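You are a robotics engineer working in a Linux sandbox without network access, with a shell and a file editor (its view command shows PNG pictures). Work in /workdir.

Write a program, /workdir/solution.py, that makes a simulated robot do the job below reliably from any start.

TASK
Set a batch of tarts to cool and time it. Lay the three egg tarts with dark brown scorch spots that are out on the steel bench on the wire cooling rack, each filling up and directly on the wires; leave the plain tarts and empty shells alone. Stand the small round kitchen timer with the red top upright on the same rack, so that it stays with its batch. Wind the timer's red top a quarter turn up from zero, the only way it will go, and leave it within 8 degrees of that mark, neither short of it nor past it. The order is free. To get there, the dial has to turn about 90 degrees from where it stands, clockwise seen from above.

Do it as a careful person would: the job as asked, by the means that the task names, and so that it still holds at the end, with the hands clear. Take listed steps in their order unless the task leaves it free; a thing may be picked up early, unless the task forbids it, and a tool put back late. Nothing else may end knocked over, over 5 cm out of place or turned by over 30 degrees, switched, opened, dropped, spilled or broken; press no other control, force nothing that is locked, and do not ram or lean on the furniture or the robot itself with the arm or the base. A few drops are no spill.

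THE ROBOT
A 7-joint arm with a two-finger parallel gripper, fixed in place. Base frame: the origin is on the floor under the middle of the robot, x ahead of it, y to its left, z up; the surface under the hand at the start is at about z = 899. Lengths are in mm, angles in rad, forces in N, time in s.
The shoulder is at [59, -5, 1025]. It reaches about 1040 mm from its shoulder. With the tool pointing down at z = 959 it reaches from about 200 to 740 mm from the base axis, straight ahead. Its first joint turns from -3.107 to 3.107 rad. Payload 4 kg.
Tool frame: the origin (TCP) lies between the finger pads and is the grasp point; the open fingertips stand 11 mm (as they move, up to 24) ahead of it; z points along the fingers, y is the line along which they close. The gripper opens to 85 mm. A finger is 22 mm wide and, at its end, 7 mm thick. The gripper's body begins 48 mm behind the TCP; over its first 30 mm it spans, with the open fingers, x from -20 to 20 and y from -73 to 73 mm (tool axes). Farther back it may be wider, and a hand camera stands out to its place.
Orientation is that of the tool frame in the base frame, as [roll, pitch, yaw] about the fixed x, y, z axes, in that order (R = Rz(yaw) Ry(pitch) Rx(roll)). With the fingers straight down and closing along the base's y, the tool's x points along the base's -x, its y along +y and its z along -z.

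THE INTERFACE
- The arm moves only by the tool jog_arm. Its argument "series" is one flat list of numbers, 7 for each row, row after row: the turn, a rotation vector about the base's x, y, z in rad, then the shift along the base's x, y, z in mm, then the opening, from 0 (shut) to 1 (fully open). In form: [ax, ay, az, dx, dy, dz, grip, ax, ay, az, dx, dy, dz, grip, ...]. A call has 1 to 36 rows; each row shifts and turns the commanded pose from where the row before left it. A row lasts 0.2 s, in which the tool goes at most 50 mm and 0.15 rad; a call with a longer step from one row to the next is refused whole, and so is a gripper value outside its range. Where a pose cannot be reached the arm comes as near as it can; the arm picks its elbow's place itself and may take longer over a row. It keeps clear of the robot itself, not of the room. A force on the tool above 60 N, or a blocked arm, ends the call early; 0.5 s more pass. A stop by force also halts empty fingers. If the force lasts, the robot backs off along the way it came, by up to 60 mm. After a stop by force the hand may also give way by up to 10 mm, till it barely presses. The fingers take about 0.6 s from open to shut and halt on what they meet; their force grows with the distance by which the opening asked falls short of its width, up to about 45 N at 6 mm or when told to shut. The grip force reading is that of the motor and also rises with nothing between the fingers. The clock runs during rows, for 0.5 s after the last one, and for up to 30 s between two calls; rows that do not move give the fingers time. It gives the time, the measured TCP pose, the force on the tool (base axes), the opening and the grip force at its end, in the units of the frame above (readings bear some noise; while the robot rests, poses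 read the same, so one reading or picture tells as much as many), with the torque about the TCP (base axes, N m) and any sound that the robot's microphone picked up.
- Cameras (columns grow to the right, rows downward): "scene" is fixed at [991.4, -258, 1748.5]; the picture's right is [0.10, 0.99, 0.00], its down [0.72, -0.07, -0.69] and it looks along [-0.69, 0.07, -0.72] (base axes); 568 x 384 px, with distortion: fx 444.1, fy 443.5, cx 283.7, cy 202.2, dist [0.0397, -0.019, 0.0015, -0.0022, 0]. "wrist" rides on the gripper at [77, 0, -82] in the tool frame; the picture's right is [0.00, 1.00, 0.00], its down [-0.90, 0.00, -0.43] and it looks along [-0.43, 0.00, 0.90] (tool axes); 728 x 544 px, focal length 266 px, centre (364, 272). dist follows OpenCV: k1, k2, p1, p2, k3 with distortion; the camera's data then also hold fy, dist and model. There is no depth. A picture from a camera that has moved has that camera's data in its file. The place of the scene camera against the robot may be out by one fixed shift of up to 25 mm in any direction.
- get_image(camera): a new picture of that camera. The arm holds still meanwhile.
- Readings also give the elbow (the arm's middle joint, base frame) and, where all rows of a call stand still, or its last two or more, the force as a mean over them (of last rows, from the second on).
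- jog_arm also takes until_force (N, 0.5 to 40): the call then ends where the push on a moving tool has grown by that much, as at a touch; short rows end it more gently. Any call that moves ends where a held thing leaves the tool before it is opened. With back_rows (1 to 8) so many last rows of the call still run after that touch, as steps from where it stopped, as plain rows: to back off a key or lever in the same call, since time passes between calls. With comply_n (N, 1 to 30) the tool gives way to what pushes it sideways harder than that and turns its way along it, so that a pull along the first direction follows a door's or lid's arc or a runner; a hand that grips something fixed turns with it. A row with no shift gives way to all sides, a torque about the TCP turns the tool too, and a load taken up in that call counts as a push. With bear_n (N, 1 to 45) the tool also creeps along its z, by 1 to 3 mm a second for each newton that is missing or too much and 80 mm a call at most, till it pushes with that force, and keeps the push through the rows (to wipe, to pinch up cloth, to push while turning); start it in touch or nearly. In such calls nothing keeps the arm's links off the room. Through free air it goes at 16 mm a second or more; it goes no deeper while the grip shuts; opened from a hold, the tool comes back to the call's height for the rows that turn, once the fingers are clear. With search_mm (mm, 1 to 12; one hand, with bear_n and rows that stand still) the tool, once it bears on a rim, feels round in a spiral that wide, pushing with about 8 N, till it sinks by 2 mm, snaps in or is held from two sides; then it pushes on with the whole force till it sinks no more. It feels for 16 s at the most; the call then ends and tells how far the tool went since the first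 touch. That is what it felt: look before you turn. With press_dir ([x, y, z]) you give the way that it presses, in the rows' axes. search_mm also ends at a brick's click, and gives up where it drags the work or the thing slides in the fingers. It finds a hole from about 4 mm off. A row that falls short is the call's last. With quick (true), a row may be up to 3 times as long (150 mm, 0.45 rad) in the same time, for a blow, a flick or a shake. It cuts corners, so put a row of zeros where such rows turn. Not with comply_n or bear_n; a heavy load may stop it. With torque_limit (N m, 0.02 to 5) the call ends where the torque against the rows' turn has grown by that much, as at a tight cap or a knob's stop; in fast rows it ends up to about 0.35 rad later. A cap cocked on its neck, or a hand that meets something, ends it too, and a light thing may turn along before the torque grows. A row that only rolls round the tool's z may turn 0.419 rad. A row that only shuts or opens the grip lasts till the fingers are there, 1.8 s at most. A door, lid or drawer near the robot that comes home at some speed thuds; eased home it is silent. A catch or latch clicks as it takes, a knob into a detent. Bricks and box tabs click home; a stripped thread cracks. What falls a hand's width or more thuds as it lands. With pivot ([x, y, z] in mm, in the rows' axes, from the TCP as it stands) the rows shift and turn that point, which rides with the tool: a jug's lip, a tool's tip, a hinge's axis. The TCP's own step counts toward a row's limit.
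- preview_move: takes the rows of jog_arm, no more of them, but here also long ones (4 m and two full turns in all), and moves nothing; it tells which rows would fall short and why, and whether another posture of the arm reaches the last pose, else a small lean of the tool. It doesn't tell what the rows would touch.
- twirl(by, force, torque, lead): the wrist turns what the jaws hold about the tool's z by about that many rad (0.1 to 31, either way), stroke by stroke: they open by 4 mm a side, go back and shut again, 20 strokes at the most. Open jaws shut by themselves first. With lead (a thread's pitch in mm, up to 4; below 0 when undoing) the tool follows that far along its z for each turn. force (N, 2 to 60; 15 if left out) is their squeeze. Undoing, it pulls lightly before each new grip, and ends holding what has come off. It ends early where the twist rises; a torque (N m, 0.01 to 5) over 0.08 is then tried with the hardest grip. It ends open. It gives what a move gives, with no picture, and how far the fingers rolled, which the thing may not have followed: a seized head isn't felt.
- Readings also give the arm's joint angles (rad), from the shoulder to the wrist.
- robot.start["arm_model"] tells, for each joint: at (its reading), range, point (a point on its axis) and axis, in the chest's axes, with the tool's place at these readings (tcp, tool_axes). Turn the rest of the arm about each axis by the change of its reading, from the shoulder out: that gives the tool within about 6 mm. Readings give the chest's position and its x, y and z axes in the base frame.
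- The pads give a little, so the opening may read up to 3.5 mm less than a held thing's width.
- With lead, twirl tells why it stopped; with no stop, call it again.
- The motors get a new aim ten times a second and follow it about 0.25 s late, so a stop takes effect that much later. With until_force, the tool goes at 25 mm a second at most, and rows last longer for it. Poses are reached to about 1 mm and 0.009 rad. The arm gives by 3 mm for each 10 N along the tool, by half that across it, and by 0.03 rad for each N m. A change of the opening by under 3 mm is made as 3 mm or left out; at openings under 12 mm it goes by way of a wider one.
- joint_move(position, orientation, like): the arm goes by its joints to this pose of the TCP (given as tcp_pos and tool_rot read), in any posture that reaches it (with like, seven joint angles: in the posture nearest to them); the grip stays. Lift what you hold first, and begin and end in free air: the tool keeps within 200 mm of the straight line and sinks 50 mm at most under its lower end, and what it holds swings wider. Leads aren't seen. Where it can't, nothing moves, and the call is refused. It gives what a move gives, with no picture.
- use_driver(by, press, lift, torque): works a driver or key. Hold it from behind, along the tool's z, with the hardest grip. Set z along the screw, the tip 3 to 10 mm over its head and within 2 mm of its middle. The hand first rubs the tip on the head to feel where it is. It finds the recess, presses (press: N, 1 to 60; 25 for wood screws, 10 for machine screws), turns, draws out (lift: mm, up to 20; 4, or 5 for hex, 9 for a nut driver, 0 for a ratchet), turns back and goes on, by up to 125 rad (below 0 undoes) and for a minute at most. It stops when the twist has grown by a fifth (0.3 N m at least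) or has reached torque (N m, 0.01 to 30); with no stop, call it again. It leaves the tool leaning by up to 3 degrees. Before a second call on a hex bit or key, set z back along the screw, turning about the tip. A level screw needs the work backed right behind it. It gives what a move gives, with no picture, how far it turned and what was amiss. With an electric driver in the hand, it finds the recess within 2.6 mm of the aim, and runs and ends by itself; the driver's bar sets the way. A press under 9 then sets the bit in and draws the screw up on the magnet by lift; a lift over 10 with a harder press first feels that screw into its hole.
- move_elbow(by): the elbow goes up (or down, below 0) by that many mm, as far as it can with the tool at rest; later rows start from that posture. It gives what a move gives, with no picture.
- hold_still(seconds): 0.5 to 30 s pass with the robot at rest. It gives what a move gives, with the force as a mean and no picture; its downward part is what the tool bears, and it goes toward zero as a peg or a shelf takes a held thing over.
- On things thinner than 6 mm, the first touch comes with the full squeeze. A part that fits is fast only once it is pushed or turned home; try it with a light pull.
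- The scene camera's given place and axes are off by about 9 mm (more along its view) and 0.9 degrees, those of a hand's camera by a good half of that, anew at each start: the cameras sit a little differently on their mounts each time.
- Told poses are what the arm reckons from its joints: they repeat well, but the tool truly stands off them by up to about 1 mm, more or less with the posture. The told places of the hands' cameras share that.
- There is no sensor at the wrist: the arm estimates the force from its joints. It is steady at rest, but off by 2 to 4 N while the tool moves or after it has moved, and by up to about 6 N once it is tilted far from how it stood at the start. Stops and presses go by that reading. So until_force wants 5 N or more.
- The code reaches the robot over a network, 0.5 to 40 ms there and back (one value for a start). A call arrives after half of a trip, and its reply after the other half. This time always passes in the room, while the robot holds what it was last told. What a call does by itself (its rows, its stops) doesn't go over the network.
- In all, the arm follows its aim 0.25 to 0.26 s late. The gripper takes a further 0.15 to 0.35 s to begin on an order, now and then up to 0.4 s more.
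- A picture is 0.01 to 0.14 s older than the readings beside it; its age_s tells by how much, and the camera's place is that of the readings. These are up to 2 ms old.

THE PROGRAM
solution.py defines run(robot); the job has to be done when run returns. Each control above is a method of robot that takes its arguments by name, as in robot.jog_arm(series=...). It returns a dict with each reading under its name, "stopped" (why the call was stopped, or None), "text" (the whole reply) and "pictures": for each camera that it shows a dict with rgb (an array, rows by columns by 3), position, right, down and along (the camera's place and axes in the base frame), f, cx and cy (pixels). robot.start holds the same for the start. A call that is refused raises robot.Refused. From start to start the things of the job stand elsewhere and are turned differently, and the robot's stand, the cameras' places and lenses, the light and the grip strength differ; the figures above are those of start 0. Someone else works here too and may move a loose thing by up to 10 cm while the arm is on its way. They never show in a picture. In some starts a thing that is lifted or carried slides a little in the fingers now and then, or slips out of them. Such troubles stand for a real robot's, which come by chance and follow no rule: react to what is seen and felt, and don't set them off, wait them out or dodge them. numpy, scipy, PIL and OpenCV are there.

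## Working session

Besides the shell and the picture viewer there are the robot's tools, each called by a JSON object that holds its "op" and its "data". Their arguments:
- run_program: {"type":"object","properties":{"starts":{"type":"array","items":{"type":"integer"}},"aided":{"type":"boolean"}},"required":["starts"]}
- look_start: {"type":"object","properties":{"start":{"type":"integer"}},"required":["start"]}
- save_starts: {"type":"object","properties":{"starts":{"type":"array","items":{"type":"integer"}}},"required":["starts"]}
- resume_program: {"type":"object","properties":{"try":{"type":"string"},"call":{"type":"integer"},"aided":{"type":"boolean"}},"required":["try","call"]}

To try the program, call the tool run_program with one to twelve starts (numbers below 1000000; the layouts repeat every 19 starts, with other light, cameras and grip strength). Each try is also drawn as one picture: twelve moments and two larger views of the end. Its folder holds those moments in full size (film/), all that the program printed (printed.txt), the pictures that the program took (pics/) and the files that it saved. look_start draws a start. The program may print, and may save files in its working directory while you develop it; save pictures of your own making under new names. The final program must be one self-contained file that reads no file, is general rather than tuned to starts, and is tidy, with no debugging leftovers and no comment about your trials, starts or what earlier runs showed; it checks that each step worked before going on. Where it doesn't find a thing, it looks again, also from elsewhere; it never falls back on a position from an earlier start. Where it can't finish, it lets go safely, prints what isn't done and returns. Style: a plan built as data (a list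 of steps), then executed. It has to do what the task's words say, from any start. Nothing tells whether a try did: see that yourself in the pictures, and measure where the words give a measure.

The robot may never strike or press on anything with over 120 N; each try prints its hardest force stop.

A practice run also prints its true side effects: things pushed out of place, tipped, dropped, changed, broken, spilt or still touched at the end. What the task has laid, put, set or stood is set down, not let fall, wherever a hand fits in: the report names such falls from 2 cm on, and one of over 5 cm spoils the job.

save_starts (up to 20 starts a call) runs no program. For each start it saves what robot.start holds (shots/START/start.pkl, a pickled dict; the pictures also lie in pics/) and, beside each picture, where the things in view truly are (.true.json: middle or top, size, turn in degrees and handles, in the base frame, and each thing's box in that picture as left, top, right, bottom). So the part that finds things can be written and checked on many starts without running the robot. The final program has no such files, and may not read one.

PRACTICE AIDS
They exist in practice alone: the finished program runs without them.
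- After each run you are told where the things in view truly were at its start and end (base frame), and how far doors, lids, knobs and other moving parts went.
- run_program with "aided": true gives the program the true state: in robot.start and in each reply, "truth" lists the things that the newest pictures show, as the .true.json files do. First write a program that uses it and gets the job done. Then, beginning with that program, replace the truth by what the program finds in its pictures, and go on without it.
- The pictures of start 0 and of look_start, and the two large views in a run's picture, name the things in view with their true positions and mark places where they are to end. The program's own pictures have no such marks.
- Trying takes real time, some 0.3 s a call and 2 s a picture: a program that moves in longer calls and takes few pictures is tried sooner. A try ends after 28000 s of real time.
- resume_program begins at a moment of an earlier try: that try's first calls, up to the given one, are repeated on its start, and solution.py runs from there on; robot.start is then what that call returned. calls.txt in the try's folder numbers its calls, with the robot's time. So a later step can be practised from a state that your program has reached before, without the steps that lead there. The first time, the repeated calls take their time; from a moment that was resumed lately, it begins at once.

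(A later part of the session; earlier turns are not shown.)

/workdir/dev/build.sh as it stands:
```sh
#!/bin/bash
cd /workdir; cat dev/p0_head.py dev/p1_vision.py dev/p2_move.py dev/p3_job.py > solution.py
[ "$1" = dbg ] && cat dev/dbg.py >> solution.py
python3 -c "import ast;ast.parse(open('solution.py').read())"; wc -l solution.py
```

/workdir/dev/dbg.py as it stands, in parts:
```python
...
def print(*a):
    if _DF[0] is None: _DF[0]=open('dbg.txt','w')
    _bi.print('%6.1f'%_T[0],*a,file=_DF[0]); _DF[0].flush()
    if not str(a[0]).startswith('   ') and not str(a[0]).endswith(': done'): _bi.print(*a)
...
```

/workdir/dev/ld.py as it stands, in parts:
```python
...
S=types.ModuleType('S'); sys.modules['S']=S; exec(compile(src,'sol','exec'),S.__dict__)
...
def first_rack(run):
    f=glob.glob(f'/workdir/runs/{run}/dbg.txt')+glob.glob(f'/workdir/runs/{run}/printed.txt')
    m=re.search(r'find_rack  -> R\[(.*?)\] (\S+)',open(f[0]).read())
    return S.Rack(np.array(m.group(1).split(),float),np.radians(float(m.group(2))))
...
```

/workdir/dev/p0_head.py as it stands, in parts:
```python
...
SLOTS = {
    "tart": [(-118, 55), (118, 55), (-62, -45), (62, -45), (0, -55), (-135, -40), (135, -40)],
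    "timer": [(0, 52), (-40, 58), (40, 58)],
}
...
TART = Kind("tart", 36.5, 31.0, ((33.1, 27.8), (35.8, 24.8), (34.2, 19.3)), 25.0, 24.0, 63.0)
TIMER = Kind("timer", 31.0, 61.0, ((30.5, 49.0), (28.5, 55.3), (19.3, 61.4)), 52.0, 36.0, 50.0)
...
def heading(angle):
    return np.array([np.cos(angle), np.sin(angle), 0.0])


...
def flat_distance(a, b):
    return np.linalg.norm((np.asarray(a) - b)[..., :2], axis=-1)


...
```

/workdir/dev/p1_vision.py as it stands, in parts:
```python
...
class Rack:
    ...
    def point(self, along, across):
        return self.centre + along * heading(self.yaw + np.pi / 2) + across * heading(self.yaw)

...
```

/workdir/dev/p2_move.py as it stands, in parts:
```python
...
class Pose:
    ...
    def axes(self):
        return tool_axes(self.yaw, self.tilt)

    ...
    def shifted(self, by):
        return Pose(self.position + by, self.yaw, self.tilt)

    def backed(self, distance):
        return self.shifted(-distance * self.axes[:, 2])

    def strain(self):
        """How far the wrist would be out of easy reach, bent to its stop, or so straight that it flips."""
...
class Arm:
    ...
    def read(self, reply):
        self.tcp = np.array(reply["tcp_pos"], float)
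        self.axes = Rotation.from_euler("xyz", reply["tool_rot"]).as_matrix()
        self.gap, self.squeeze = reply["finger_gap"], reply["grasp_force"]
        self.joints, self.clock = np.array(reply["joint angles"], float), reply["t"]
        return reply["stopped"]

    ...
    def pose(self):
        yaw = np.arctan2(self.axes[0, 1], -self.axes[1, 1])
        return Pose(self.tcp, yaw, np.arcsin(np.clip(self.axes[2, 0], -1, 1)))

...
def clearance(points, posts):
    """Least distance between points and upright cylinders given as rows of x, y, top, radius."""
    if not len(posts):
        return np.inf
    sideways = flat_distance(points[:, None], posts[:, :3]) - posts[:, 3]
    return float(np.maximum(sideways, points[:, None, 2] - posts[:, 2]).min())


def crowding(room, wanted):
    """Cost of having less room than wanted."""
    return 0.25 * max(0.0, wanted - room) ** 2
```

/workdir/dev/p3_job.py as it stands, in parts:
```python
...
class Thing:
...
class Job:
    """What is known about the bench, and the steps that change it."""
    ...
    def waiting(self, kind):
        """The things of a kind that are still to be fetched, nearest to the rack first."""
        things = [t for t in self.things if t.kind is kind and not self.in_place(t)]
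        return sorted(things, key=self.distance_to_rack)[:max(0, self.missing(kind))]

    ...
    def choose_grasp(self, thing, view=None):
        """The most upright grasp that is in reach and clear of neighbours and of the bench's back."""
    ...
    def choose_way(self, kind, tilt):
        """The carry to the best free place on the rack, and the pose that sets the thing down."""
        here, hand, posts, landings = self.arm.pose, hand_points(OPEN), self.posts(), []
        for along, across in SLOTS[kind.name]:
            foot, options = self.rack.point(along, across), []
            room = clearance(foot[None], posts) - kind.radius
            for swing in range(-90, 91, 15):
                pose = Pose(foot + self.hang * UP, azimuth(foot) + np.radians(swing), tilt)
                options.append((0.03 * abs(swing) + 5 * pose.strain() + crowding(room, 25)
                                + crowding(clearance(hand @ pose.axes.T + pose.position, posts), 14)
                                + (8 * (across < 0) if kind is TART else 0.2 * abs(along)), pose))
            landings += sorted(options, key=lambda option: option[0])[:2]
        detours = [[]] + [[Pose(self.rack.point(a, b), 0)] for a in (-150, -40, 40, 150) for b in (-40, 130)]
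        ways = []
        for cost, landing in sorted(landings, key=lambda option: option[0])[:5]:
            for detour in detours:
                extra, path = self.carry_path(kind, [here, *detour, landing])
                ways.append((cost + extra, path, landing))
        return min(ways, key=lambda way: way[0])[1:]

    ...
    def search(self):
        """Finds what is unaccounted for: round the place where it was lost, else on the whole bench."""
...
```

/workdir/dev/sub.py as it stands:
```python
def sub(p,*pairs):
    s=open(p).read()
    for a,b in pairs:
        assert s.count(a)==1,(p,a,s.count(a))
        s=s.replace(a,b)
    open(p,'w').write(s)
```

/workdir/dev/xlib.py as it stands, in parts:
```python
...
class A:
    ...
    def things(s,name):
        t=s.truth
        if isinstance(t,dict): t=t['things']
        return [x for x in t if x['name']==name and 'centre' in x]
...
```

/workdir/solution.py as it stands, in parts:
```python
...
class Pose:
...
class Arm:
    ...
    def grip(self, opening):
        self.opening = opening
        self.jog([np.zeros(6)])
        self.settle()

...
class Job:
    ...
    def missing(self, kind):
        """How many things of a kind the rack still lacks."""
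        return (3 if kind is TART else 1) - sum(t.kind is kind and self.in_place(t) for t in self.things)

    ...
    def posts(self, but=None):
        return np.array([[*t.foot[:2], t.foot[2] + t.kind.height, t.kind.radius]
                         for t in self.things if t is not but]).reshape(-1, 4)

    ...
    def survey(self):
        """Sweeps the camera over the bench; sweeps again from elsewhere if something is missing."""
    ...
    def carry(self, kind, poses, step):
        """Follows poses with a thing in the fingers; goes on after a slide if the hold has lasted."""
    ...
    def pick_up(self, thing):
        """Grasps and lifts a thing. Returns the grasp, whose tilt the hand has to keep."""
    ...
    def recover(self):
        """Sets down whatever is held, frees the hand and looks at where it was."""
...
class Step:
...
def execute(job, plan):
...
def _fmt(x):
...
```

```bash
cd /workdir && cat > dev/t_plan.py <<'E'
import sys,time; sys.path.insert(0,'dev')
from ld import *
seen={}
for f in sorted(glob.glob('runs/*/dbg.txt'),reverse=True):
    run=f.split('/')[1]; n=int(run.split('start')[1])%19
    if n in seen or run[:3] not in ('034','035','039','048'): continue
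    seen[n]=run
class A: pass
tot=0
for n,run in sorted(seen.items()):
    T=open(f'runs/{run}/dbg.txt').read()
    job=S.Job.__new__(S.Job); job.arm=A(); job.bench=899.; job.rack=first_rack(run); job.rack.centre[2]=917
    job.inward=float(re.search(r'bench_direction  -> (\S+)',T).group(1)); job.open_depth=job.rack.centre@S.heading(job.inward)+150
    l=re.search(r'survey \(\) -> None (.*)',T).group(1)
    job.things=[S.Thing(S.TART if k=='tart' else S.TIMER,np.array(v.split(),float),0) for k,v in re.findall(r'(\w+)\[(.*?)\]',l)]
    out=[]
    for t in sorted(job.things,key=job.distance_to_rack):
        g=job.choose_grasp(t); job.things.remove(t); job.hang=t.kind.grasp; job.arm.gap=62
        job.arm.pose=g.shifted(38*S.UP) if t.kind is S.TART else g.backed(38/np.cos(g.tilt))
        t0=time.time(); path,land=job.choose_way(t.kind,g.tilt); dt=time.time()-t0
        foot=land.position-job.hang*S.UP
        hi=sum(p.position[2]-job.hang-899>40 for p in path); tot+=hi
        near=min([S.flat_distance(p.position,o.foot) for p in path for o in job.things])
        job.things.append(S.Thing(t.kind,foot,0))
        d=foot-job.rack.centre
        out.append(f"{t.kind.name[:3]}({d@S.heading(job.rack.yaw+np.pi/2):.0f},{d@S.heading(job.rack.yaw):.0f}) t{np.degrees(g.tilt):.0f} hi{hi} n{near:.0f} s{max(p.strain() for p in path):.0f}")
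    print(n,' | '.join(out))
print(tot,dt)
E
python3 dev/t_plan.py; cat > /tmp/e6.py <<'E'
import sys; sys.path.insert(0,'dev')
from sub import sub
sub('dev/p3_job.py',
('''        for along, across in SLOTS[kind.name]:
            foot, options = self.rack.point(along, across), []
            room = clearance(foot[None], posts) - kind.radius
''','''        lanes = [np.linspace(t.foot, self.rack.point(*SLOTS["timer"][0])) for t in self.waiting(TIMER)]
        for along, across in SLOTS[kind.name]:
            foot, options = self.rack.point(along, across), []
            dislike = (crowding(clearance(foot[None], posts) - kind.radius, 25)
                       + sum(0.25 * max(0.0, 85 - flat_distance(lane, foot).min()) for lane in lanes)
                       + (8 * (across < 0) if kind is TART else 0.2 * abs(along)))
'''),
('''                options.append((0.03 * abs(swing) + 5 * pose.strain() + crowding(room, 25)
                                + crowding(clearance(hand @ pose.axes.T + pose.position, posts), 14)
                                + (8 * (across < 0) if kind is TART else 0.2 * abs(along)), pose))
''','''                room = clearance(hand @ pose.axes.T + pose.position, posts)
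                options.append((dislike + 0.03 * abs(swing) + 5 * pose.strain() + crowding(room, 14), pose))
'''),
('''        """The carry to the best free place on the rack, and the pose that sets the thing down."""
''','''        """The carry to the best free place on the rack, and the pose that sets the thing down.

        Tarts keep out of the lane by which the timer has yet to come."""
'''))
E
python3 /tmp/e6.py; python3 dev/t_plan.py
```

```text
0 tar(-118,55) t15 hi0 n182 s0 | tim(0,52) t0 hi0 n118 s0 | tar(118,55) t0 hi0 n104 s0 | tar(62,-45) t0 hi0 n100 s0
1 tar(118,55) t0 hi0 n182 s0 | tar(-118,55) t0 hi0 n203 s0 | tim(-0,52) t45 hi0 n87 s0 | tar(-62,-45) t15 hi0 n112 s0
2 tar(118,55) t35 hi0 n260 s0 | tar(-118,55) t0 hi0 n143 s0 | tar(-62,-45) t25 hi0 n97 s0 | tim(-0,52) t25 hi5 n69 s0
3 tim(-0,52) t25 hi0 n111 s0 | tar(118,55) t15 hi0 n118 s0 | tar(-118,55) t0 hi0 n113 s0 | tar(-62,-45) t15 hi0 n94 s0
4 tar(-118,55) t0 hi0 n217 s0 | tim(0,52) t45 hi0 n118 s0 | tar(118,55) t0 hi0 n118 s0 | tar(-62,-45) t15 hi0 n94 s0
5 tar(-118,55) t0 hi0 n145 s0 | tim(0,52) t0 hi0 n106 s0 | tar(118,55) t15 hi0 n118 s0 | tar(-62,-45) t0 hi0 n90 s0
6 tim(0,52) t15 hi0 n142 s0 | tar(-118,55) t15 hi0 n118 s0 | tar(118,55) t0 hi0 n118 s0 | tar(-0,-55) t45 hi0 n85 s0
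7 tar(118,55) t0 hi0 n328 s0 | tar(-118,55) t15 hi0 n172 s0 | tar(-62,-45) t15 hi0 n98 s0 | tim(0,52) t45 hi0 n83 s0
8 tar(118,55) t45 hi0 n210 s0 | tim(0,52) t0 hi0 n99 s0 | tar(-118,55) t35 hi0 n118 s0 | tar(-62,-45) t15 hi0 n85 s0
9 tim(0,52) t45 hi0 n173 s0 | tar(-118,55) t0 hi0 n109 s0 | tar(-135,-40) t15 hi0 n96 s0 | tar(118,55) t0 hi0 n118 s0
10 tar(-118,55) t0 hi0 n201 s0 | tar(118,55) t45 hi0 n156 s0 | tim(0,52) t35 hi6 n65 s0 | tar(-62,-45) t0 hi0 n84 s0
11 tar(-118,55) t0 hi0 n107 s0 | tar(118,55) t15 hi0 n161 s0 | tar(-62,-45) t15 hi0 n98 s0 | tim(0,52) t25 hi5 n72 s0
12 tar(-118,55) t0 hi0 n172 s0 | tar(118,55) t0 hi0 n186 s0 | tar(-62,-45) t15 hi0 n95 s0 | tim(0,52) t25 hi0 n81 s0
13 tar(-118,55) t0 hi0 n230 s0 | tim(0,52) t15 hi0 n85 s0 | tar(118,55) t0 hi0 n118 s0 | tar(-62,-45) t15 hi0 n104 s0
14 tar(-118,55) t0 hi0 n168 s0 | tim(0,52) t35 hi0 n118 s0 | tar(118,55) t0 hi0 n118 s0 | tar(-62,-45) t0 hi0 n95 s0
15 tar(-118,55) t25 hi0 n166 s0 | tar(118,55) t0 hi0 n230 s0 | tar(-62,-45) t15 hi0 n95 s0 | tim(-0,52) t45 hi5 n67 s0
16 tar(-118,55) t0 hi0 n121 s0 | tar(118,55) t0 hi0 n236 s0 | tar(-62,-45) t15 hi0 n106 s0 | tim(0,52) t45 hi0 n100 s0
17 tar(118,55) t0 hi0 n105 s0 | tar(-118,55) t0 hi0 n159 s0 | tim(0,52) t0 hi0 n108 s0 | tar(-62,-45) t15 hi0 n104 s0
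18 tar(-118,55) t45 hi0 n163 s0 | tim(0,52) t45 hi0 n118 s0 | tar(118,55) t0 hi0 n118 s0 | tar(-62,-45) t15 hi0 n95 s0
21 0.24287748336791992
0 tar(-118,55) t15 hi0 n182 s0 | tim(0,52) t0 hi0 n118 s0 | tar(118,55) t0 hi0 n104 s0 | tar(62,-45) t0 hi0 n100 s0
1 tar(-118,55) t0 hi0 n182 s0 | tar(-62,-45) t0 hi0 n113 s0 | tim(-0,52) t45 hi0 n115 s0 | tar(118,55) t15 hi10 n20 s0
2 tar(-118,55) t35 hi0 n252 s0 | tar(-62,-45) t0 hi0 n109 s0 | tar(62,-45) t25 hi9 n43 s0 | tim(-0,52) t25 hi0 n102 s0
3 tim(-0,52) t25 hi0 n111 s0 | tar(118,55) t15 hi0 n118 s0 | tar(-118,55) t0 hi0 n113 s0 | tar(-62,-45) t15 hi0 n94 s0
4 tar(-118,55) t0 hi0 n217 s0 | tim(0,52) t45 hi0 n118 s0 | tar(118,55) t0 hi0 n118 s0 | tar(-62,-45) t15 hi0 n94 s0
5 tar(-118,55) t0 hi0 n145 s0 | tim(0,52) t0 hi0 n106 s0 | tar(118,55) t15 hi0 n118 s0 | tar(-62,-45) t0 hi0 n90 s0
6 tim(0,52) t15 hi0 n142 s0 | tar(-118,55) t15 hi0 n118 s0 | tar(118,55) t0 hi0 n118 s0 | tar(-0,-55) t45 hi0 n85 s0
7 tar(-118,55) t0 hi0 n201 s0 | tar(-62,-45) t15 hi0 n97 s0 | tar(118,55) t15 hi7 n64 s0 | tim(0,52) t45 hi0 n83 s0
8 tar(-118,55) t45 hi0 n220 s0 | tim(0,52) t0 hi0 n118 s0 | tar(-62,-45) t35 hi0 n97 s0 | tar(118,55) t15 hi12 n24 s0
9 tim(0,52) t45 hi0 n173 s0 | tar(-118,55) t0 hi0 n109 s0 | tar(-135,-40) t15 hi0 n96 s0 | tar(118,55) t0 hi0 n118 s0
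10 tar(-118,55) t0 hi0 n201 s0 | tar(135,-40) t45 hi0 n156 s0 | tim(0,52) t35 hi0 n94 s0 | tar(-62,-45) t0 hi0 n84 s0
11 tar(-118,55) t0 hi0 n107 s0 | tar(135,-40) t15 hi0 n161 s0 | tar(-135,-40) t15 hi0 n97 s0 | tim(0,52) t25 hi0 n107 s0
12 tar(-118,55) t0 hi0 n172 s0 | tar(135,-40) t0 hi0 n186 s0 | tar(-135,-40) t15 hi0 n97 s0 | tim(0,52) t25 hi0 n91 s0
13 tar(-118,55) t0 hi0 n230 s0 | tim(0,52) t15 hi0 n85 s0 | tar(118,55) t0 hi0 n118 s0 | tar(-62,-45) t15 hi0 n104 s0
14 tar(-118,55) t0 hi0 n168 s0 | tim(0,52) t35 hi0 n118 s0 | tar(118,55) t0 hi0 n118 s0 | tar(-62,-45) t0 hi0 n95 s0
15 tar(-118,55) t25 hi0 n166 s0 | tar(135,-40) t0 hi0 n248 s0 | tar(-135,-40) t15 hi0 n97 s0 | tim(-0,52) t45 hi0 n106 s0
16 tar(-118,55) t0 hi0 n121 s0 | tar(118,55) t0 hi0 n236 s0 | tar(-62,-45) t15 hi0 n106 s0 | tim(0,52) t45 hi0 n100 s0
17 tar(-118,55) t0 hi0 n105 s0 | tar(-135,-40) t0 hi0 n97 s0 | tim(0,52) t0 hi0 n118 s0 | tar(118,55) t15 hi11 n15 s0
18 tar(-118,55) t45 hi0 n163 s0 | tim(0,52) t45 hi0 n118 s0 | tar(118,55) t0 hi0 n118 s0 | tar(-62,-45) t15 hi0 n95 s0
49 0.2392580509185791
```

```bash
cd /workdir && cat > /tmp/e7.py <<'E'
import sys; sys.path.insert(0,'dev')
from sub import sub
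sub('dev/p3_job.py',
('''            dislike = (crowding(clearance(foot[None], posts) - kind.radius, 25)
                       + sum(0.25 * max(0.0, 85 - flat_distance(lane, foot).min()) for lane in lanes)
''','''            beyond = flat_distance(foot, here.position) > flat_distance(self.rack.point(0, across), here.position)
            dislike = (crowding(clearance(foot[None], posts) - kind.radius, 25) + 15 * beyond
                       + sum(0.25 * max(0.0, 85 - flat_distance(lane, foot).min()) for lane in lanes)
'''))
E
python3 /tmp/e7.py; python3 dev/t_plan.py
```

```text
0 tar(-118,55) t15 hi0 n182 s0 | tim(0,52) t0 hi0 n118 s0 | tar(-135,-40) t0 hi0 n97 s0 | tar(118,55) t0 hi0 n118 s0
1 tar(135,-40) t0 hi0 n182 s0 | tar(-118,55) t0 hi0 n203 s0 | tim(-0,52) t45 hi0 n118 s0 | tar(-135,-40) t15 hi0 n97 s0
2 tar(135,-40) t35 hi0 n260 s0 | tar(-118,55) t0 hi0 n143 s0 | tar(-135,-40) t25 hi0 n97 s0 | tim(-0,52) t25 hi0 n102 s0
3 tim(-0,52) t25 hi0 n111 s0 | tar(118,55) t15 hi0 n118 s0 | tar(-118,55) t0 hi0 n113 s0 | tar(-135,-40) t15 hi0 n85 s0
4 tar(-118,55) t0 hi0 n217 s0 | tim(0,52) t45 hi0 n118 s0 | tar(118,55) t0 hi0 n118 s0 | tar(-135,-40) t15 hi0 n97 s0
5 tar(-118,55) t0 hi0 n145 s0 | tim(0,52) t0 hi0 n106 s0 | tar(118,55) t15 hi0 n118 s0 | tar(-135,-40) t0 hi0 n97 s0
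6 tim(0,52) t15 hi0 n142 s0 | tar(-118,55) t15 hi0 n118 s0 | tar(118,55) t0 hi0 n118 s0 | tar(-0,-55) t45 hi0 n85 s0
7 tar(135,-40) t0 hi0 n328 s0 | tar(-118,55) t15 hi0 n172 s0 | tar(-135,-40) t15 hi0 n97 s0 | tim(0,52) t45 hi0 n118 s0
8 tar(0,-55) t45 hi0 n204 s0 | tim(0,52) t0 hi0 n103 s0 | tar(-118,55) t35 hi0 n118 s0 | tar(-135,-40) t15 hi0 n97 s0
9 tim(0,52) t45 hi0 n173 s0 | tar(-118,55) t0 hi0 n109 s0 | tar(-135,-40) t15 hi0 n96 s0 | tar(118,55) t0 hi0 n118 s0
10 tar(-118,55) t0 hi0 n201 s0 | tar(135,-40) t45 hi0 n156 s0 | tim(0,52) t35 hi0 n94 s0 | tar(-135,-40) t0 hi0 n97 s0
11 tar(-118,55) t0 hi0 n107 s0 | tar(135,-40) t15 hi0 n161 s0 | tar(-135,-40) t15 hi0 n97 s0 | tim(0,52) t25 hi0 n107 s0
12 tar(-118,55) t0 hi0 n172 s0 | tar(135,-40) t0 hi0 n186 s0 | tar(-135,-40) t15 hi0 n97 s0 | tim(0,52) t25 hi0 n91 s0
13 tar(-118,55) t0 hi0 n230 s0 | tim(0,52) t15 hi0 n85 s0 | tar(118,55) t0 hi0 n118 s0 | tar(-135,-40) t15 hi0 n97 s0
14 tar(-118,55) t0 hi0 n168 s0 | tim(0,52) t35 hi0 n118 s0 | tar(118,55) t0 hi0 n118 s0 | tar(-135,-40) t0 hi0 n97 s0
15 tar(-118,55) t25 hi0 n166 s0 | tar(135,-40) t0 hi0 n248 s0 | tar(-135,-40) t15 hi0 n97 s0 | tim(-0,52) t45 hi0 n106 s0
16 tar(-118,55) t0 hi0 n121 s0 | tar(118,55) t0 hi0 n236 s0 | tar(-62,-45) t15 hi0 n106 s0 | tim(0,52) t45 hi0 n100 s0
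17 tar(-0,-55) t0 hi0 n105 s0 | tar(-118,55) t0 hi0 n159 s0 | tim(0,52) t0 hi0 n100 s0 | tar(-135,-40) t15 hi0 n97 s0
18 tar(-118,55) t45 hi0 n163 s0 | tim(0,52) t45 hi0 n118 s0 | tar(118,55) t0 hi0 n118 s0 | tar(-135,-40) t15 hi0 n97 s0
0 0.23462986946105957
```

```bash
cd /workdir && cat > /tmp/e8.py <<'E'
import sys; sys.path.insert(0,'dev')
from sub import sub
sub('dev/p3_job.py',
('''            beyond = flat_distance(foot, here.position) > flat_distance(self.rack.point(0, across), here.position)
''','''            beyond = along * ((here.position - self.rack.centre) @ heading(self.rack.yaw + np.pi / 2)) < 0
'''),
('''        Tarts keep out of the lane by which the timer has yet to come."""
''','''        Tarts stay on their own end of the rack, and out of the lane by which the timer has yet to come."""
'''))
E
python3 /tmp/e8.py; python3 dev/t_plan.py | tail -1; dev/build.sh dbg
```

```text
0 0.24069786071777344
1283 solution.py
```

{"op": "run_program", "data": {"starts": [428678,519803,359691,413443,706997,808686,410125,295138,806182,737367,117037,462591]}}

```text
start 428678: the program ran to its end; ended at 202 s after 124 calls; force stops 0; side effects: none; picture: runs/049_start428678/film.png
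truly, at the start (base frame, mm): portuguese egg tart middle [16.0, -590.0, 914.0], turned -137.0 degrees; cooling rack top [338.0, -349.0, 917.0], turned -131.0 degrees; portuguese egg tart middle [194.0, -639.0, 914.0], turned -14.0 degrees; portuguese egg tart middle [650.0, 78.0, 914.0], turned -155.0 degrees; kitchen timer middle [615.0, -99.0, 916.0], turned -155.0 degrees; dial middle [615.0, -99.0, 946.0], turned to 0.0 degrees (shut 0.0, open 355.0); cooling rack middle [338.0, -349.0, 908.0], turned -131.0 degrees
truly, at the end (base frame, mm): portuguese egg tart middle [219.0, -424.0, 932.0], turned -167.0 degrees; cooling rack top [338.0, -349.0, 917.0], turned -131.0 degrees; portuguese egg tart middle [302.0, -472.0, 932.0], turned -34.0 degrees; portuguese egg tart middle [457.0, -294.0, 932.0], turned -151.0 degrees; kitchen timer middle [379.0, -382.0, 934.0], turned -170.0 degrees; dial middle [379.0, -382.0, 964.0], turned to 87.3 degrees (shut 0.0, open 355.0); cooling rack middle [338.0, -349.0, 908.0], turned -131.0 degrees; pastry brush middle [507.0, -466.0, 906.0], turned -131.0 degrees; kitchen scale tare button middle [429.0, -646.0, 918.0], slid to -0.0 (shut 0.0, open 2.0); egg wash bowl middle [622.0, -509.0, 922.0], turned -131.0 degrees
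truly, parts that move: dial turns from 0 (shut) to 355 (open) degrees: 0 at the start, 0 to 89.1 on the way, 87.3 at the end; mini oven temperature dial turns from 0 (shut) to 270 (open) degrees: 0 at the start, 0 to 0 on the way, 0 at the end; mini oven timer dial turns from 0 (shut) to 270 (open) degrees: 0 at the start, 0 to 0 on the way, 0 at the end; kitchen scale tare button slides from 0 (shut) to 2 (open) mm: -0 at the start, -0 to -0 on the way, -0 at the end; stationery drawer slides from 0 (shut) to 350 (open) mm: 0 at the start, 0 to 0 on the way, 0 at the end; mini oven door turns from 0 (shut) to 88 (open) degrees: -0 at the start, -0 to -0 on the way, -0 at the end
Done; the dial reads 88 degrees.
J |q3| 1.10 |q5| 0.97 q6 0.64..1.91 |q7| 2.22 q4 1.89

start 519803: the program ran to its end; ended at 202 s after 126 calls; force stops 0; side effects: none; picture: runs/049_start519803/film.png
truly, at the start (base frame, mm): portuguese egg tart middle [412.0, -519.0, 911.0], turned 147.0 degrees; cooling rack top [454.0, 79.0, 914.0], turned 104.0 degrees; portuguese egg tart middle [400.0, -314.0, 911.0], turned -21.0 degrees; portuguese egg tart middle [409.0, 458.0, 911.0], turned 147.0 degrees; kitchen timer middle [582.0, 523.0, 913.0], turned 2.0 degrees; dial middle [582.0, 523.0, 944.0], turned to 0.0 degrees (shut 0.0, open 355.0); cooling rack middle [454.0, 79.0, 905.0], turned 104.0 degrees; pastry brush middle [663.0, 18.0, 903.0], turned -89.0 degrees
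truly, at the end (base frame, mm): portuguese egg tart middle [447.0, -58.0, 929.0], turned 138.0 degrees; cooling rack top [454.0, 79.0, 914.0], turned 104.0 degrees; portuguese egg tart middle [534.0, -18.0, 929.0], turned -24.0 degrees; portuguese egg tart middle [380.0, 203.0, 929.0], turned 179.0 degrees; kitchen timer middle [504.0, 95.0, 931.0], turned -16.0 degrees; dial middle [504.0, 95.0, 962.0], turned to 95.4 degrees (shut 0.0, open 355.0); cooling rack middle [454.0, 79.0, 905.0], turned 104.0 degrees; pastry brush middle [663.0, 18.0, 903.0], turned -89.0 degrees; fork-crimped curry puff middle [734.0, 259.0, 928.0], turned -89.0 degrees; egg wash bowl middle [777.0, 63.0, 919.0], turned -89.0 degrees; floured pastry board middle [734.0, 257.0, 907.0], turned -89.0 degrees; mini oven temperature dial middle [688.0, 443.0, 1088.0], turned to 0.0 degrees (shut 0.0, open 270.0)
truly, parts that move: dial turns from 0 (shut) to 355 (open) degrees: 0 at the start, 0 to 96.7 on the way, 95.4 at the end; mini oven temperature dial turns from 0 (shut) to 270 (open) degrees: 0 at the start, 0 to 0 on the way, 0 at the end; mini oven timer dial turns from 0 (shut) to 270 (open) degrees: 0 at the start, 0 to 0 on the way, 0 at the end; kitchen scale tare button slides from 0 (shut) to 2 (open) mm: -0 at the start, -0 to -0 on the way, -0 at the end; pastry tool drawer slides from 0 (shut) to 350 (open) mm: 0 at the start, 0 to 0 on the way, 0 at the end; mini oven door turns from 0 (shut) to 88 (open) degrees: -0 at the start, -0 to -0 on the way, -0 at the end
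Done; the dial reads 95 degrees.
J |q3| 0.90 |q5| 1.44 q6 0.34..1.90 |q7| 2.19 q4 2.31

start 359691: the program ran to its end; ended at 198 s after 130 calls; force stops 0; side effects: none; picture: runs/049_start359691/film.png
truly, at the start (base frame, mm): portuguese egg tart middle [32.0, -584.0, 921.0], turned 81.0 degrees; cooling rack top [316.0, -412.0, 924.0], turned -133.0 degrees; portuguese egg tart middle [1.0, -720.0, 921.0], turned -128.0 degrees; portuguese egg tart middle [595.0, -294.0, 921.0], turned 112.0 degrees; kitchen timer middle [756.0, -91.0, 923.0], turned 6.0 degrees; dial middle [756.0, -91.0, 953.0], turned to 0.0 degrees (shut 0.0, open 355.0); pastry tool drawer middle [598.0, -169.0, 763.0], slid to 0.0 (shut 0.0, open 350.0); mini oven temperature dial middle [842.0, -202.0, 1098.0], turned to 0.0 degrees (shut 0.0, open 270.0)
truly, at the end (base frame, mm): portuguese egg tart middle [279.0, -540.0, 939.0], turned 56.0 degrees; cooling rack top [316.0, -412.0, 924.0], turned -133.0 degrees; portuguese egg tart middle [198.0, -488.0, 939.0], turned -155.0 degrees; portuguese egg tart middle [380.0, -289.0, 939.0], turned 83.0 degrees; kitchen timer middle [358.0, -452.0, 941.0], turned -11.0 degrees; dial middle [358.0, -452.0, 971.0], turned to 89.9 degrees (shut 0.0, open 355.0); cooling rack middle [316.0, -412.0, 915.0], turned -133.0 degrees; pastry brush middle [481.0, -536.0, 913.0], turned -133.0 degrees; kitchen scale tare button middle [395.0, -713.0, 925.0], slid to -0.0 (shut 0.0, open 2.0); egg wash bowl middle [594.0, -584.0, 929.0], turned -133.0 degrees
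truly, parts that move: dial turns from 0 (shut) to 355 (open) degrees: 0 at the start, 0 to 90.8 on the way, 89.9 at the end; pastry tool drawer slides from 0 (shut) to 350 (open) mm: 0 at the start, 0 to 0 on the way, 0 at the end; mini oven temperature dial turns from 0 (shut) to 270 (open) degrees: 0 at the start, 0 to 0 on the way, 0 at the end; mini oven timer dial turns from 0 (shut) to 270 (open) degrees: 0 at the start, 0 to 0 on the way, 0 at the end; kitchen scale tare button slides from 0 (shut) to 2 (open) mm: -0 at the start, -0 to -0 on the way, -0 at the end; four-tart box lid turns from 0 (shut) to 115 (open) degrees: 86.8 at the start, 86.8 to 86.8 on the way, 86.8 at the end; mini oven door turns from 0 (shut) to 88 (open) degrees: -0 at the start, -0 to -0 on the way, -0 at the end
Done; the dial reads 90 degrees.
J |q3| 0.78 |q5| 0.92 q6 0.32..1.95 |q7| 2.25 q4 2.23

start 413443: the program ran to its end; ended at 198 s after 130 calls; force stops 0; side effects: none; picture: runs/049_start413443/film.png
truly, at the start (base frame, mm): portuguese egg tart middle [111.0, -629.0, 906.0], turned 94.0 degrees; cooling rack top [376.0, -283.0, 909.0], turned 29.0 degrees; portuguese egg tart middle [42.0, -536.0, 906.0], turned 164.0 degrees; portuguese egg tart middle [698.0, -10.0, 906.0], turned 169.0 degrees; kitchen timer middle [658.0, -117.0, 908.0], turned -29.0 degrees; dial middle [658.0, -117.0, 939.0], turned to 0.0 degrees (shut 0.0, open 355.0); cooling rack middle [376.0, -283.0, 900.0], turned 29.0 degrees
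truly, at the end (base frame, mm): portuguese egg tart middle [303.0, -273.0, 924.0], turned 97.0 degrees; cooling rack top [376.0, -283.0, 909.0], turned 29.0 degrees; portuguese egg tart middle [302.0, -387.0, 924.0], turned 179.0 degrees; portuguese egg tart middle [509.0, -271.0, 924.0], turned -177.0 degrees; kitchen timer middle [405.0, -327.0, 926.0], turned -35.0 degrees; dial middle [405.0, -327.0, 957.0], turned to 90.7 degrees (shut 0.0, open 355.0); cooling rack middle [376.0, -283.0, 900.0], turned 29.0 degrees; pastry brush middle [566.0, -463.0, 898.0], turned -134.0 degrees
truly, parts that move: dial turns from 0 (shut) to 355 (open) degrees: 0 at the start, 0 to 91.6 on the way, 90.7 at the end; kitchen scale tare button slides from 0 (shut) to 2 (open) mm: -0 at the start, -0 to -0 on the way, -0 at the end; mini oven timer dial turns from 0 (shut) to 270 (open) degrees: 0 at the start, 0 to 0 on the way, 0 at the end; mini oven door turns from 0 (shut) to 88 (open) degrees: -0 at the start, -0 to -0 on the way, -0 at the end
Done; the dial reads 91 degrees.
J |q3| 0.80 |q5| 0.46 q6 0.43..1.92 |q7| 2.16 q4 2.18

start 706997: the program ran to its end; ended at 196 s after 124 calls; force stops 0; side effects: none; picture: runs/049_start706997/film.png
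truly, at the start (base frame, mm): portuguese egg tart middle [224.0, -648.0, 911.0], turned -70.0 degrees; cooling rack top [372.0, -365.0, 914.0], turned -129.0 degrees; portuguese egg tart middle [60.0, -703.0, 911.0], turned -73.0 degrees; portuguese egg tart middle [524.0, -86.0, 911.0], turned 58.0 degrees; kitchen timer middle [854.0, -114.0, 913.0], turned -172.0 degrees; dial middle [854.0, -114.0, 943.0], turned to 0.0 degrees (shut 0.0, open 355.0); cooling rack middle [372.0, -365.0, 905.0], turned -129.0 degrees; stationery drawer middle [298.0, -516.0, 753.0], slid to 0.0 (shut 0.0, open 350.0)
truly, at the end (base frame, mm): portuguese egg tart middle [341.0, -492.0, 929.0], turned -92.0 degrees; cooling rack top [372.0, -365.0, 914.0], turned -129.0 degrees; portuguese egg tart middle [298.0, -386.0, 929.0], turned -77.0 degrees; portuguese egg tart middle [426.0, -236.0, 929.0], turned 65.0 degrees; kitchen timer middle [414.0, -401.0, 931.0], turned 128.0 degrees; dial middle [414.0, -401.0, 961.0], turned to 87.9 degrees (shut 0.0, open 355.0); cooling rack middle [372.0, -365.0, 905.0], turned -129.0 degrees; pastry brush middle [545.0, -477.0, 903.0], turned -129.0 degrees; egg wash bowl middle [661.0, -517.0, 919.0], turned -129.0 degrees
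truly, parts that move: dial turns from 0 (shut) to 355 (open) degrees: 0 at the start, 0 to 89.3 on the way, 87.9 at the end; stationery drawer slides from 0 (shut) to 350 (open) mm: 0 at the start, 0 to 0 on the way, 0 at the end; mini oven temperature dial turns from 0 (shut) to 270 (open) degrees: 0 at the start, 0 to 0 on the way, 0 at the end; pastry tool drawer slides from 0 (shut) to 350 (open) mm: 0 at the start, 0 to 0 on the way, 0 at the end; mini oven timer dial turns from 0 (shut) to 270 (open) degrees: 0 at the start, 0 to 0 on the way, 0 at the end; kitchen scale tare button slides from 0 (shut) to 2 (open) mm: -0 at the start, -0 to -0 on the way, -0 at the end; four-tart box lid turns from 0 (shut) to 115 (open) degrees: 110.2 at the start, 110.2 to 110.2 on the way, 110.2 at the end; mini oven door turns from 0 (shut) to 88 (open) degrees: -0 at the start, -0 to -0 on the way, -0 at the end
Done; the dial reads 88 degrees.
J |q3| 0.86 |q5| 0.59 q6 0.45..1.91 |q7| 2.20 q4 1.94

start 808686: the program ran to its end; ended at 206 s after 129 calls; force stops 0; side effects: none; picture: runs/049_start808686/film.png
truly, at the start (base frame, mm): portuguese egg tart middle [152.0, -617.0, 914.0], turned -143.0 degrees; cooling rack top [342.0, -268.0, 917.0], turned -135.0 degrees; portuguese egg tart middle [20.0, -667.0, 914.0], turned -67.0 degrees; portuguese egg tart middle [651.0, -188.0, 914.0], turned 72.0 degrees; kitchen timer middle [544.0, 6.0, 916.0], turned 95.0 degrees; dial middle [544.0, 6.0, 946.0], turned to 0.0 degrees (shut 0.0, open 355.0); cooling rack middle [342.0, -268.0, 908.0], turned -135.0 degrees; pastry brush middle [475.0, -471.0, 906.0], turned -136.0 degrees
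truly, at the end (base frame, mm): portuguese egg tart middle [301.0, -391.0, 932.0], turned -126.0 degrees; cooling rack top [342.0, -268.0, 917.0], turned -135.0 degrees; portuguese egg tart middle [220.0, -333.0, 932.0], turned -82.0 degrees; portuguese egg tart middle [307.0, -233.0, 932.0], turned 20.0 degrees; kitchen timer middle [382.0, -305.0, 934.0], turned 97.0 degrees; dial middle [382.0, -305.0, 964.0], turned to 92.8 degrees (shut 0.0, open 355.0); cooling rack middle [342.0, -268.0, 908.0], turned -135.0 degrees; pastry brush middle [475.0, -471.0, 906.0], turned -136.0 degrees; fork-crimped curry puff middle [700.0, -361.0, 931.0], turned -136.0 degrees; egg wash bowl middle [585.0, -525.0, 922.0], turned -136.0 degrees
truly, parts that move: dial turns from 0 (shut) to 355 (open) degrees: 0 at the start, 0 to 94 on the way, 92.8 at the end; mini oven timer dial turns from 0 (shut) to 270 (open) degrees: 0 at the start, 0 to 0 on the way, 0 at the end; kitchen scale tare button slides from 0 (shut) to 2 (open) mm: -0 at the start, -0 to -0 on the way, -0 at the end; mini oven door turns from 0 (shut) to 88 (open) degrees: -0 at the start, -0 to -0 on the way, -0 at the end; four-tart box lid turns from 0 (shut) to 115 (open) degrees: 98 at the start, 98 to 98 on the way, 98 at the end
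Done; the dial reads 93 degrees.
J |q3| 1.71 |q5| 1.11 q6 0.44..1.92 |q7| 2.35 q4 2.29

start 410125: the program ran to its end; ended at 197 s after 126 calls; force stops 0; side effects: none; picture: runs/049_start410125/film.png
truly, at the start (base frame, mm): portuguese egg tart middle [284.0, -314.0, 921.0], turned -160.0 degrees; cooling rack top [376.0, -49.0, 924.0], turned -99.0 degrees; portuguese egg tart middle [360.0, -497.0, 921.0], turned -36.0 degrees; portuguese egg tart middle [573.0, 207.0, 921.0], turned -143.0 degrees; kitchen timer middle [522.0, 356.0, 923.0], turned 163.0 degrees; dial middle [522.0, 356.0, 953.0], turned to 0.0 degrees (shut 0.0, open 355.0); cooling rack middle [376.0, -49.0, 915.0], turned -99.0 degrees; pastry brush middle [648.0, -24.0, 913.0], turned -97.0 degrees; egg wash bowl middle [768.0, 4.0, 929.0], turned -97.0 degrees
truly, at the end (base frame, mm): portuguese egg tart middle [411.0, -173.0, 939.0], turned -179.0 degrees; cooling rack top [376.0, -49.0, 924.0], turned -99.0 degrees; portuguese egg tart middle [317.0, -175.0, 938.0], turned -68.0 degrees; portuguese egg tart middle [353.0, 90.0, 939.0], turned -179.0 degrees; kitchen timer middle [427.0, -56.0, 941.0], turned 114.0 degrees; dial middle [427.0, -56.0, 972.0], turned to 90.3 degrees (shut 0.0, open 355.0); cooling rack middle [377.0, -49.0, 915.0], turned -99.0 degrees; pastry brush middle [648.0, -24.0, 913.0], turned -97.0 degrees; kitchen scale tare button middle [684.0, -218.0, 925.0], slid to -0.0 (shut 0.0, open 2.0)
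truly, parts that move: dial turns from 0 (shut) to 355 (open) degrees: 0 at the start, 0 to 91.5 on the way, 90.3 at the end; mini oven temperature dial turns from 0 (shut) to 270 (open) degrees: 0 at the start, 0 to 0 on the way, 0 at the end; mini oven timer dial turns from 0 (shut) to 270 (open) degrees: 0 at the start, 0 to 0 on the way, 0 at the end; kitchen scale tare button slides from 0 (shut) to 2 (open) mm: -0 at the start, -0 to -0 on the way, -0 at the end; stationery drawer slides from 0 (shut) to 350 (open) mm: 0 at the start, 0 to 0 on the way, 0 at the end; mini oven door turns from 0 (shut) to 88 (open) degrees: -0 at the start, -0 to -0 on the way, -0 at the end
Done; the dial reads 90 degrees.
J |q3| 1.33 |q5| 1.54 q6 0.54..1.92 |q7| 2.53 q4 2.32

start 295138: the program ran to its end; ended at 199 s after 129 calls; force stops 0; side effects: none; picture: runs/049_start295138/film.png
truly, at the start (base frame, mm): portuguese egg tart middle [102.0, -593.0, 906.0], turned 122.0 degrees; cooling rack top [343.0, -355.0, 909.0], turned 50.0 degrees; portuguese egg tart middle [39.0, -681.0, 906.0], turned -165.0 degrees; portuguese egg tart middle [642.0, -148.0, 906.0], turned 21.0 degrees; kitchen timer middle [762.0, -47.0, 908.0], turned 136.0 degrees; dial middle [762.0, -47.0, 938.0], turned to 0.0 degrees (shut 0.0, open 355.0); cooling rack middle [343.0, -355.0, 900.0], turned 50.0 degrees; stationery drawer middle [196.0, -542.0, 748.0], slid to 0.0 (shut 0.0, open 350.0); pastry brush middle [498.0, -526.0, 898.0], turned -136.0 degrees
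truly, at the end (base frame, mm): portuguese egg tart middle [309.0, -478.0, 924.0], turned 106.0 degrees; cooling rack top [343.0, -355.0, 909.0], turned 50.0 degrees; portuguese egg tart middle [267.0, -372.0, 924.0], turned 179.0 degrees; portuguese egg tart middle [396.0, -221.0, 924.0], turned 36.0 degrees; kitchen timer middle [384.0, -385.0, 926.0], turned 129.0 degrees; dial middle [384.0, -385.0, 956.0], turned to 90.3 degrees (shut 0.0, open 355.0); cooling rack middle [343.0, -355.0, 900.0], turned 50.0 degrees; pastry brush middle [498.0, -526.0, 898.0], turned -136.0 degrees; egg wash bowl middle [609.0, -579.0, 914.0], turned -136.0 degrees
truly, parts that move: dial turns from 0 (shut) to 355 (open) degrees: 0 at the start, 0 to 91.7 on the way, 90.3 at the end; stationery drawer slides from 0 (shut) to 350 (open) mm: 0 at the start, 0 to 0 on the way, 0 at the end; mini oven temperature dial turns from 0 (shut) to 270 (open) degrees: 0 at the start, 0 to 0 on the way, 0 at the end; mini oven timer dial turns from 0 (shut) to 270 (open) degrees: 0 at the start, 0 to 0 on the way, 0 at the end; pastry tool drawer slides from 0 (shut) to 350 (open) mm: 0 at the start, 0 to 0 on the way, 0 at the end; mini oven door turns from 0 (shut) to 88 (open) degrees: -0 at the start, -0 to -0 on the way, -0 at the end; kitchen scale tare button slides from 0 (shut) to 2 (open) mm: -0 at the start, -0 to -0 on the way, -0 at the end
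Done; the dial reads 91 degrees.
J |q3| 1.01 |q5| 0.64 q6 0.44..1.92 |q7| 2.20 q4 2.03

start 806182: the program ran to its end; ended at 189 s after 123 calls; force stops 0; side effects: none; picture: runs/049_start806182/film.png
truly, at the start (base frame, mm): portuguese egg tart middle [539.0, -364.0, 915.0], turned 34.0 degrees; cooling rack top [491.0, -23.0, 918.0], turned -88.0 degrees; portuguese egg tart middle [497.0, -529.0, 915.0], turned -165.0 degrees; portuguese egg tart middle [369.0, 468.0, 915.0], turned 163.0 degrees; kitchen timer middle [540.0, 535.0, 917.0], turned 135.0 degrees; dial middle [540.0, 535.0, 947.0], turned to 0.0 degrees (shut 0.0, open 355.0); cooling rack middle [491.0, -23.0, 909.0], turned -88.0 degrees
truly, at the end (base frame, mm): portuguese egg tart middle [550.0, -139.0, 933.0], turned 17.0 degrees; cooling rack top [492.0, -23.0, 918.0], turned -88.0 degrees; portuguese egg tart middle [456.0, -159.0, 933.0], turned -169.0 degrees; portuguese egg tart middle [446.0, 111.0, 933.0], turned 177.0 degrees; kitchen timer middle [545.0, -21.0, 935.0], turned 127.0 degrees; dial middle [545.0, -21.0, 965.0], turned to 90.0 degrees (shut 0.0, open 355.0); cooling rack middle [492.0, -23.0, 909.0], turned -88.0 degrees; pastry brush middle [696.0, 6.0, 907.0], turned -88.0 degrees; kitchen scale tare button middle [761.0, -180.0, 919.0], slid to -0.0 (shut 0.0, open 2.0); egg wash bowl middle [809.0, 52.0, 923.0], turned -88.0 degrees
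truly, parts that move: dial turns from 0 (shut) to 355 (open) degrees: 0 at the start, 0 to 91.1 on the way, 90 at the end; mini oven temperature dial turns from 0 (shut) to 270 (open) degrees: 0 at the start, 0 to 0 on the way, 0 at the end; kitchen scale tare button slides from 0 (shut) to 2 (open) mm: -0 at the start, -0 to -0 on the way, -0 at the end; stationery drawer slides from 0 (shut) to 350 (open) mm: 0 at the start, 0 to 0 on the way, 0 at the end; mini oven door turns from 0 (shut) to 88 (open) degrees: -0 at the start, -0 to -0 on the way, -0 at the end; mini oven timer dial turns from 0 (shut) to 270 (open) degrees: 0 at the start, 0 to 0 on the way, 0 at the end
Done; the dial reads 90 degrees.
J |q3| 0.83 |q5| 0.46 q6 0.47..1.92 |q7| 2.24 q4 2.00

start 737367: the program ran to its end; ended at 191 s after 124 calls; force stops 0; side effects: none; picture: runs/049_start737367/film.png
truly, at the start (base frame, mm): portuguese egg tart middle [39.0, -636.0, 915.0], turned 155.0 degrees; cooling rack top [324.0, -361.0, 918.0], turned -134.0 degrees; portuguese egg tart middle [205.0, -614.0, 915.0], turned -170.0 degrees; portuguese egg tart middle [484.0, -40.0, 915.0], turned 140.0 degrees; kitchen timer middle [699.0, -165.0, 917.0], turned 66.0 degrees; dial middle [699.0, -165.0, 947.0], turned to 0.0 degrees (shut 0.0, open 355.0); cooling rack middle [324.0, -361.0, 909.0], turned -134.0 degrees; stationery drawer middle [220.0, -522.0, 757.0], slid to 0.0 (shut 0.0, open 350.0); tongs middle [233.0, -713.0, 914.0], turned -134.0 degrees
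truly, at the end (base frame, mm): portuguese egg tart middle [202.0, -433.0, 933.0], turned 127.0 degrees; cooling rack top [324.0, -362.0, 917.0], turned -134.0 degrees; portuguese egg tart middle [283.0, -487.0, 933.0], turned 170.0 degrees; portuguese egg tart middle [389.0, -237.0, 933.0], turned 148.0 degrees; kitchen timer middle [364.0, -401.0, 935.0], turned 38.0 degrees; dial middle [364.0, -401.0, 965.0], turned to 90.2 degrees (shut 0.0, open 355.0); cooling rack middle [324.0, -362.0, 908.0], turned -134.0 degrees; pastry brush middle [487.0, -488.0, 906.0], turned -134.0 degrees; kitchen scale tare button middle [398.0, -664.0, 919.0], slid to -0.0 (shut 0.0, open 2.0); egg wash bowl middle [599.0, -538.0, 923.0], turned -134.0 degrees
truly, parts that move: dial turns from 0 (shut) to 355 (open) degrees: 0 at the start, 0 to 91.1 on the way, 90.2 at the end; stationery drawer slides from 0 (shut) to 350 (open) mm: 0 at the start, 0 to 0 on the way, 0 at the end; mini oven timer dial turns from 0 (shut) to 270 (open) degrees: 0 at the start, 0 to 0 on the way, 0 at the end; kitchen scale tare button slides from 0 (shut) to 2 (open) mm: -0 at the start, -0 to -0 on the way, -0 at the end; four-tart box lid turns from 0 (shut) to 115 (open) degrees: 103.6 at the start, 103.6 to 103.6 on the way, 103.6 at the end; mini oven door turns from 0 (shut) to 88 (open) degrees: -0 at the start, -0 to -0 on the way, -0 at the end
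Done; the dial reads 90 degrees.
J |q3| 1.35 |q5| 1.40 q6 -0.32..1.92 |q7| 2.22 q4 2.29

start 117037: the program ran to its end; ended at 219 s after 137 calls; force stops 0; side effects: none; picture: runs/049_start117037/film.png
truly, at the start (base frame, mm): portuguese egg tart middle [29.0, -681.0, 912.0], turned 82.0 degrees; cooling rack top [279.0, -316.0, 915.0], turned -113.0 degrees; portuguese egg tart middle [75.0, -568.0, 912.0], turned 172.0 degrees; portuguese egg tart middle [478.0, 22.0, 912.0], turned 165.0 degrees; kitchen timer middle [712.0, -88.0, 914.0], turned 42.0 degrees; dial middle [712.0, -88.0, 945.0], turned to 0.0 degrees (shut 0.0, open 355.0); cooling rack middle [279.0, -316.0, 906.0], turned -113.0 degrees; fork-crimped curry puff middle [732.0, -298.0, 930.0], turned -128.0 degrees; floured pastry board middle [730.0, -299.0, 908.0], turned -128.0 degrees
truly, at the end (base frame, mm): portuguese egg tart middle [215.0, -356.0, 930.0], turned 57.0 degrees; cooling rack top [279.0, -316.0, 915.0], turned -113.0 degrees; portuguese egg tart middle [285.0, -445.0, 930.0], turned 148.0 degrees; portuguese egg tart middle [376.0, -228.0, 930.0], turned 169.0 degrees; kitchen timer middle [330.0, -337.0, 932.0], turned -4.0 degrees; dial middle [330.0, -337.0, 963.0], turned to 88.4 degrees (shut 0.0, open 355.0); cooling rack middle [279.0, -316.0, 906.0], turned -113.0 degrees; pastry brush middle [524.0, -439.0, 904.0], turned -128.0 degrees; kitchen scale tare button middle [454.0, -623.0, 916.0], slid to -0.0 (shut 0.0, open 2.0)
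truly, parts that move: dial turns from 0 (shut) to 355 (open) degrees: 0 at the start, 0 to 89.4 on the way, 88.4 at the end; mini oven temperature dial turns from 0 (shut) to 270 (open) degrees: 0 at the start, 0 to 0 on the way, 0 at the end; mini oven timer dial turns from 0 (shut) to 270 (open) degrees: 0 at the start, 0 to 0 on the way, 0 at the end; kitchen scale tare button slides from 0 (shut) to 2 (open) mm: -0 at the start, -0 to -0 on the way, -0 at the end; stationery drawer slides from 0 (shut) to 350 (open) mm: 0 at the start, 0 to 0 on the way, 0 at the end; mini oven door turns from 0 (shut) to 88 (open) degrees: -0 at the start, -0 to -0 on the way, -0 at the end
put a tart on the rack: the tart is no longer there
Done; the dial reads 88 degrees.
J |q3| 1.72 |q5| 1.47 q6 0.48..1.92 |q7| 2.25 q4 2.36

start 462591: the program ran to its end; ended at 197 s after 124 calls; force stops 0; side effects: none; picture: runs/049_start462591/film.png
truly, at the start (base frame, mm): portuguese egg tart middle [387.0, -410.0, 911.0], turned 177.0 degrees; cooling rack top [525.0, -78.0, 914.0], turned -96.0 degrees; portuguese egg tart middle [407.0, -568.0, 911.0], turned -36.0 degrees; portuguese egg tart middle [453.0, 258.0, 911.0], turned 86.0 degrees; kitchen timer middle [453.0, 364.0, 913.0], turned 176.0 degrees; dial middle [453.0, 364.0, 943.0], turned to 0.0 degrees (shut 0.0, open 355.0); cooling rack middle [525.0, -78.0, 905.0], turned -96.0 degrees
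truly, at the end (base frame, mm): portuguese egg tart middle [565.0, -202.0, 929.0], turned 162.0 degrees; cooling rack top [525.0, -78.0, 914.0], turned -96.0 degrees; portuguese egg tart middle [468.0, -210.0, 929.0], turned -58.0 degrees; portuguese egg tart middle [469.0, -74.0, 929.0], turned 129.0 degrees; kitchen timer middle [577.0, -86.0, 931.0], turned 168.0 degrees; dial middle [577.0, -86.0, 961.0], turned to 88.1 degrees (shut 0.0, open 355.0); cooling rack middle [525.0, -78.0, 905.0], turned -96.0 degrees; pastry brush middle [731.0, -76.0, 903.0], turned -96.0 degrees; kitchen scale tare button middle [772.0, -268.0, 915.0], slid to -0.0 (shut 0.0, open 2.0); egg wash bowl middle [849.0, -44.0, 919.0], turned -96.0 degrees
truly, parts that move: dial turns from 0 (shut) to 355 (open) degrees: 0 at the start, 0 to 89.6 on the way, 88.1 at the end; mini oven timer dial turns from 0 (shut) to 270 (open) degrees: 0 at the start, 0 to 0 on the way, 0 at the end; pastry tool drawer slides from 0 (shut) to 350 (open) mm: 0 at the start, 0 to 0 on the way, 0 at the end; kitchen scale tare button slides from 0 (shut) to 2 (open) mm: -0 at the start, -0 to -0 on the way, -0 at the end
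Done; the dial reads 88 degrees.
J |q3| 0.82 |q5| 0.66 q6 0.71..1.91 |q7| 2.17 q4 1.93
```

```bash
cd /workdir && cp solution.py /tmp/dbg_v5.py && dev/build.sh && cp solution.py dev/good_v5.py && cat > dev/x_drop2.py <<'E'

def _run(robot):
    job=Job(robot); arm=job.arm
    job.survey()
    for d in DS:
        t=job.waiting(TART)[0]
        sg=np.sign((t.foot-job.rack.centre)@heading(job.rack.yaw+np.pi/2))
        grasp=job.pick_up(t); m=job.missing(TART)
        across=max((-60,0,60),key=lambda b:clearance(job.rack.point(sg*200,b)[None],job.posts()))
        p=job.rack.point(sg*(200+d),across); p[2]=job.bench+job.hang+38
        job.carry(TART,[Pose(p,arm.pose.yaw,grasp.tilt)],25.0)
        arm.grip(78.0); job.held=None; job.lost_at=arm.tcp
        job.recover()
        print('drop',d,len(_LOG),_fmt([t for t in job.things if flat_distance(t.foot,p)<70]))
        execute(job,[Step('tart',job.fetch,(TART,),4)])
        if job.missing(TART)>=m: print('FAILED at',d); break
E
dev/build.sh dbg; cat dev/x_drop2.py >> solution.py; echo "DS=(24,14,5)" >> solution.py
```

```text
1226 solution.py
1283 solution.py
```

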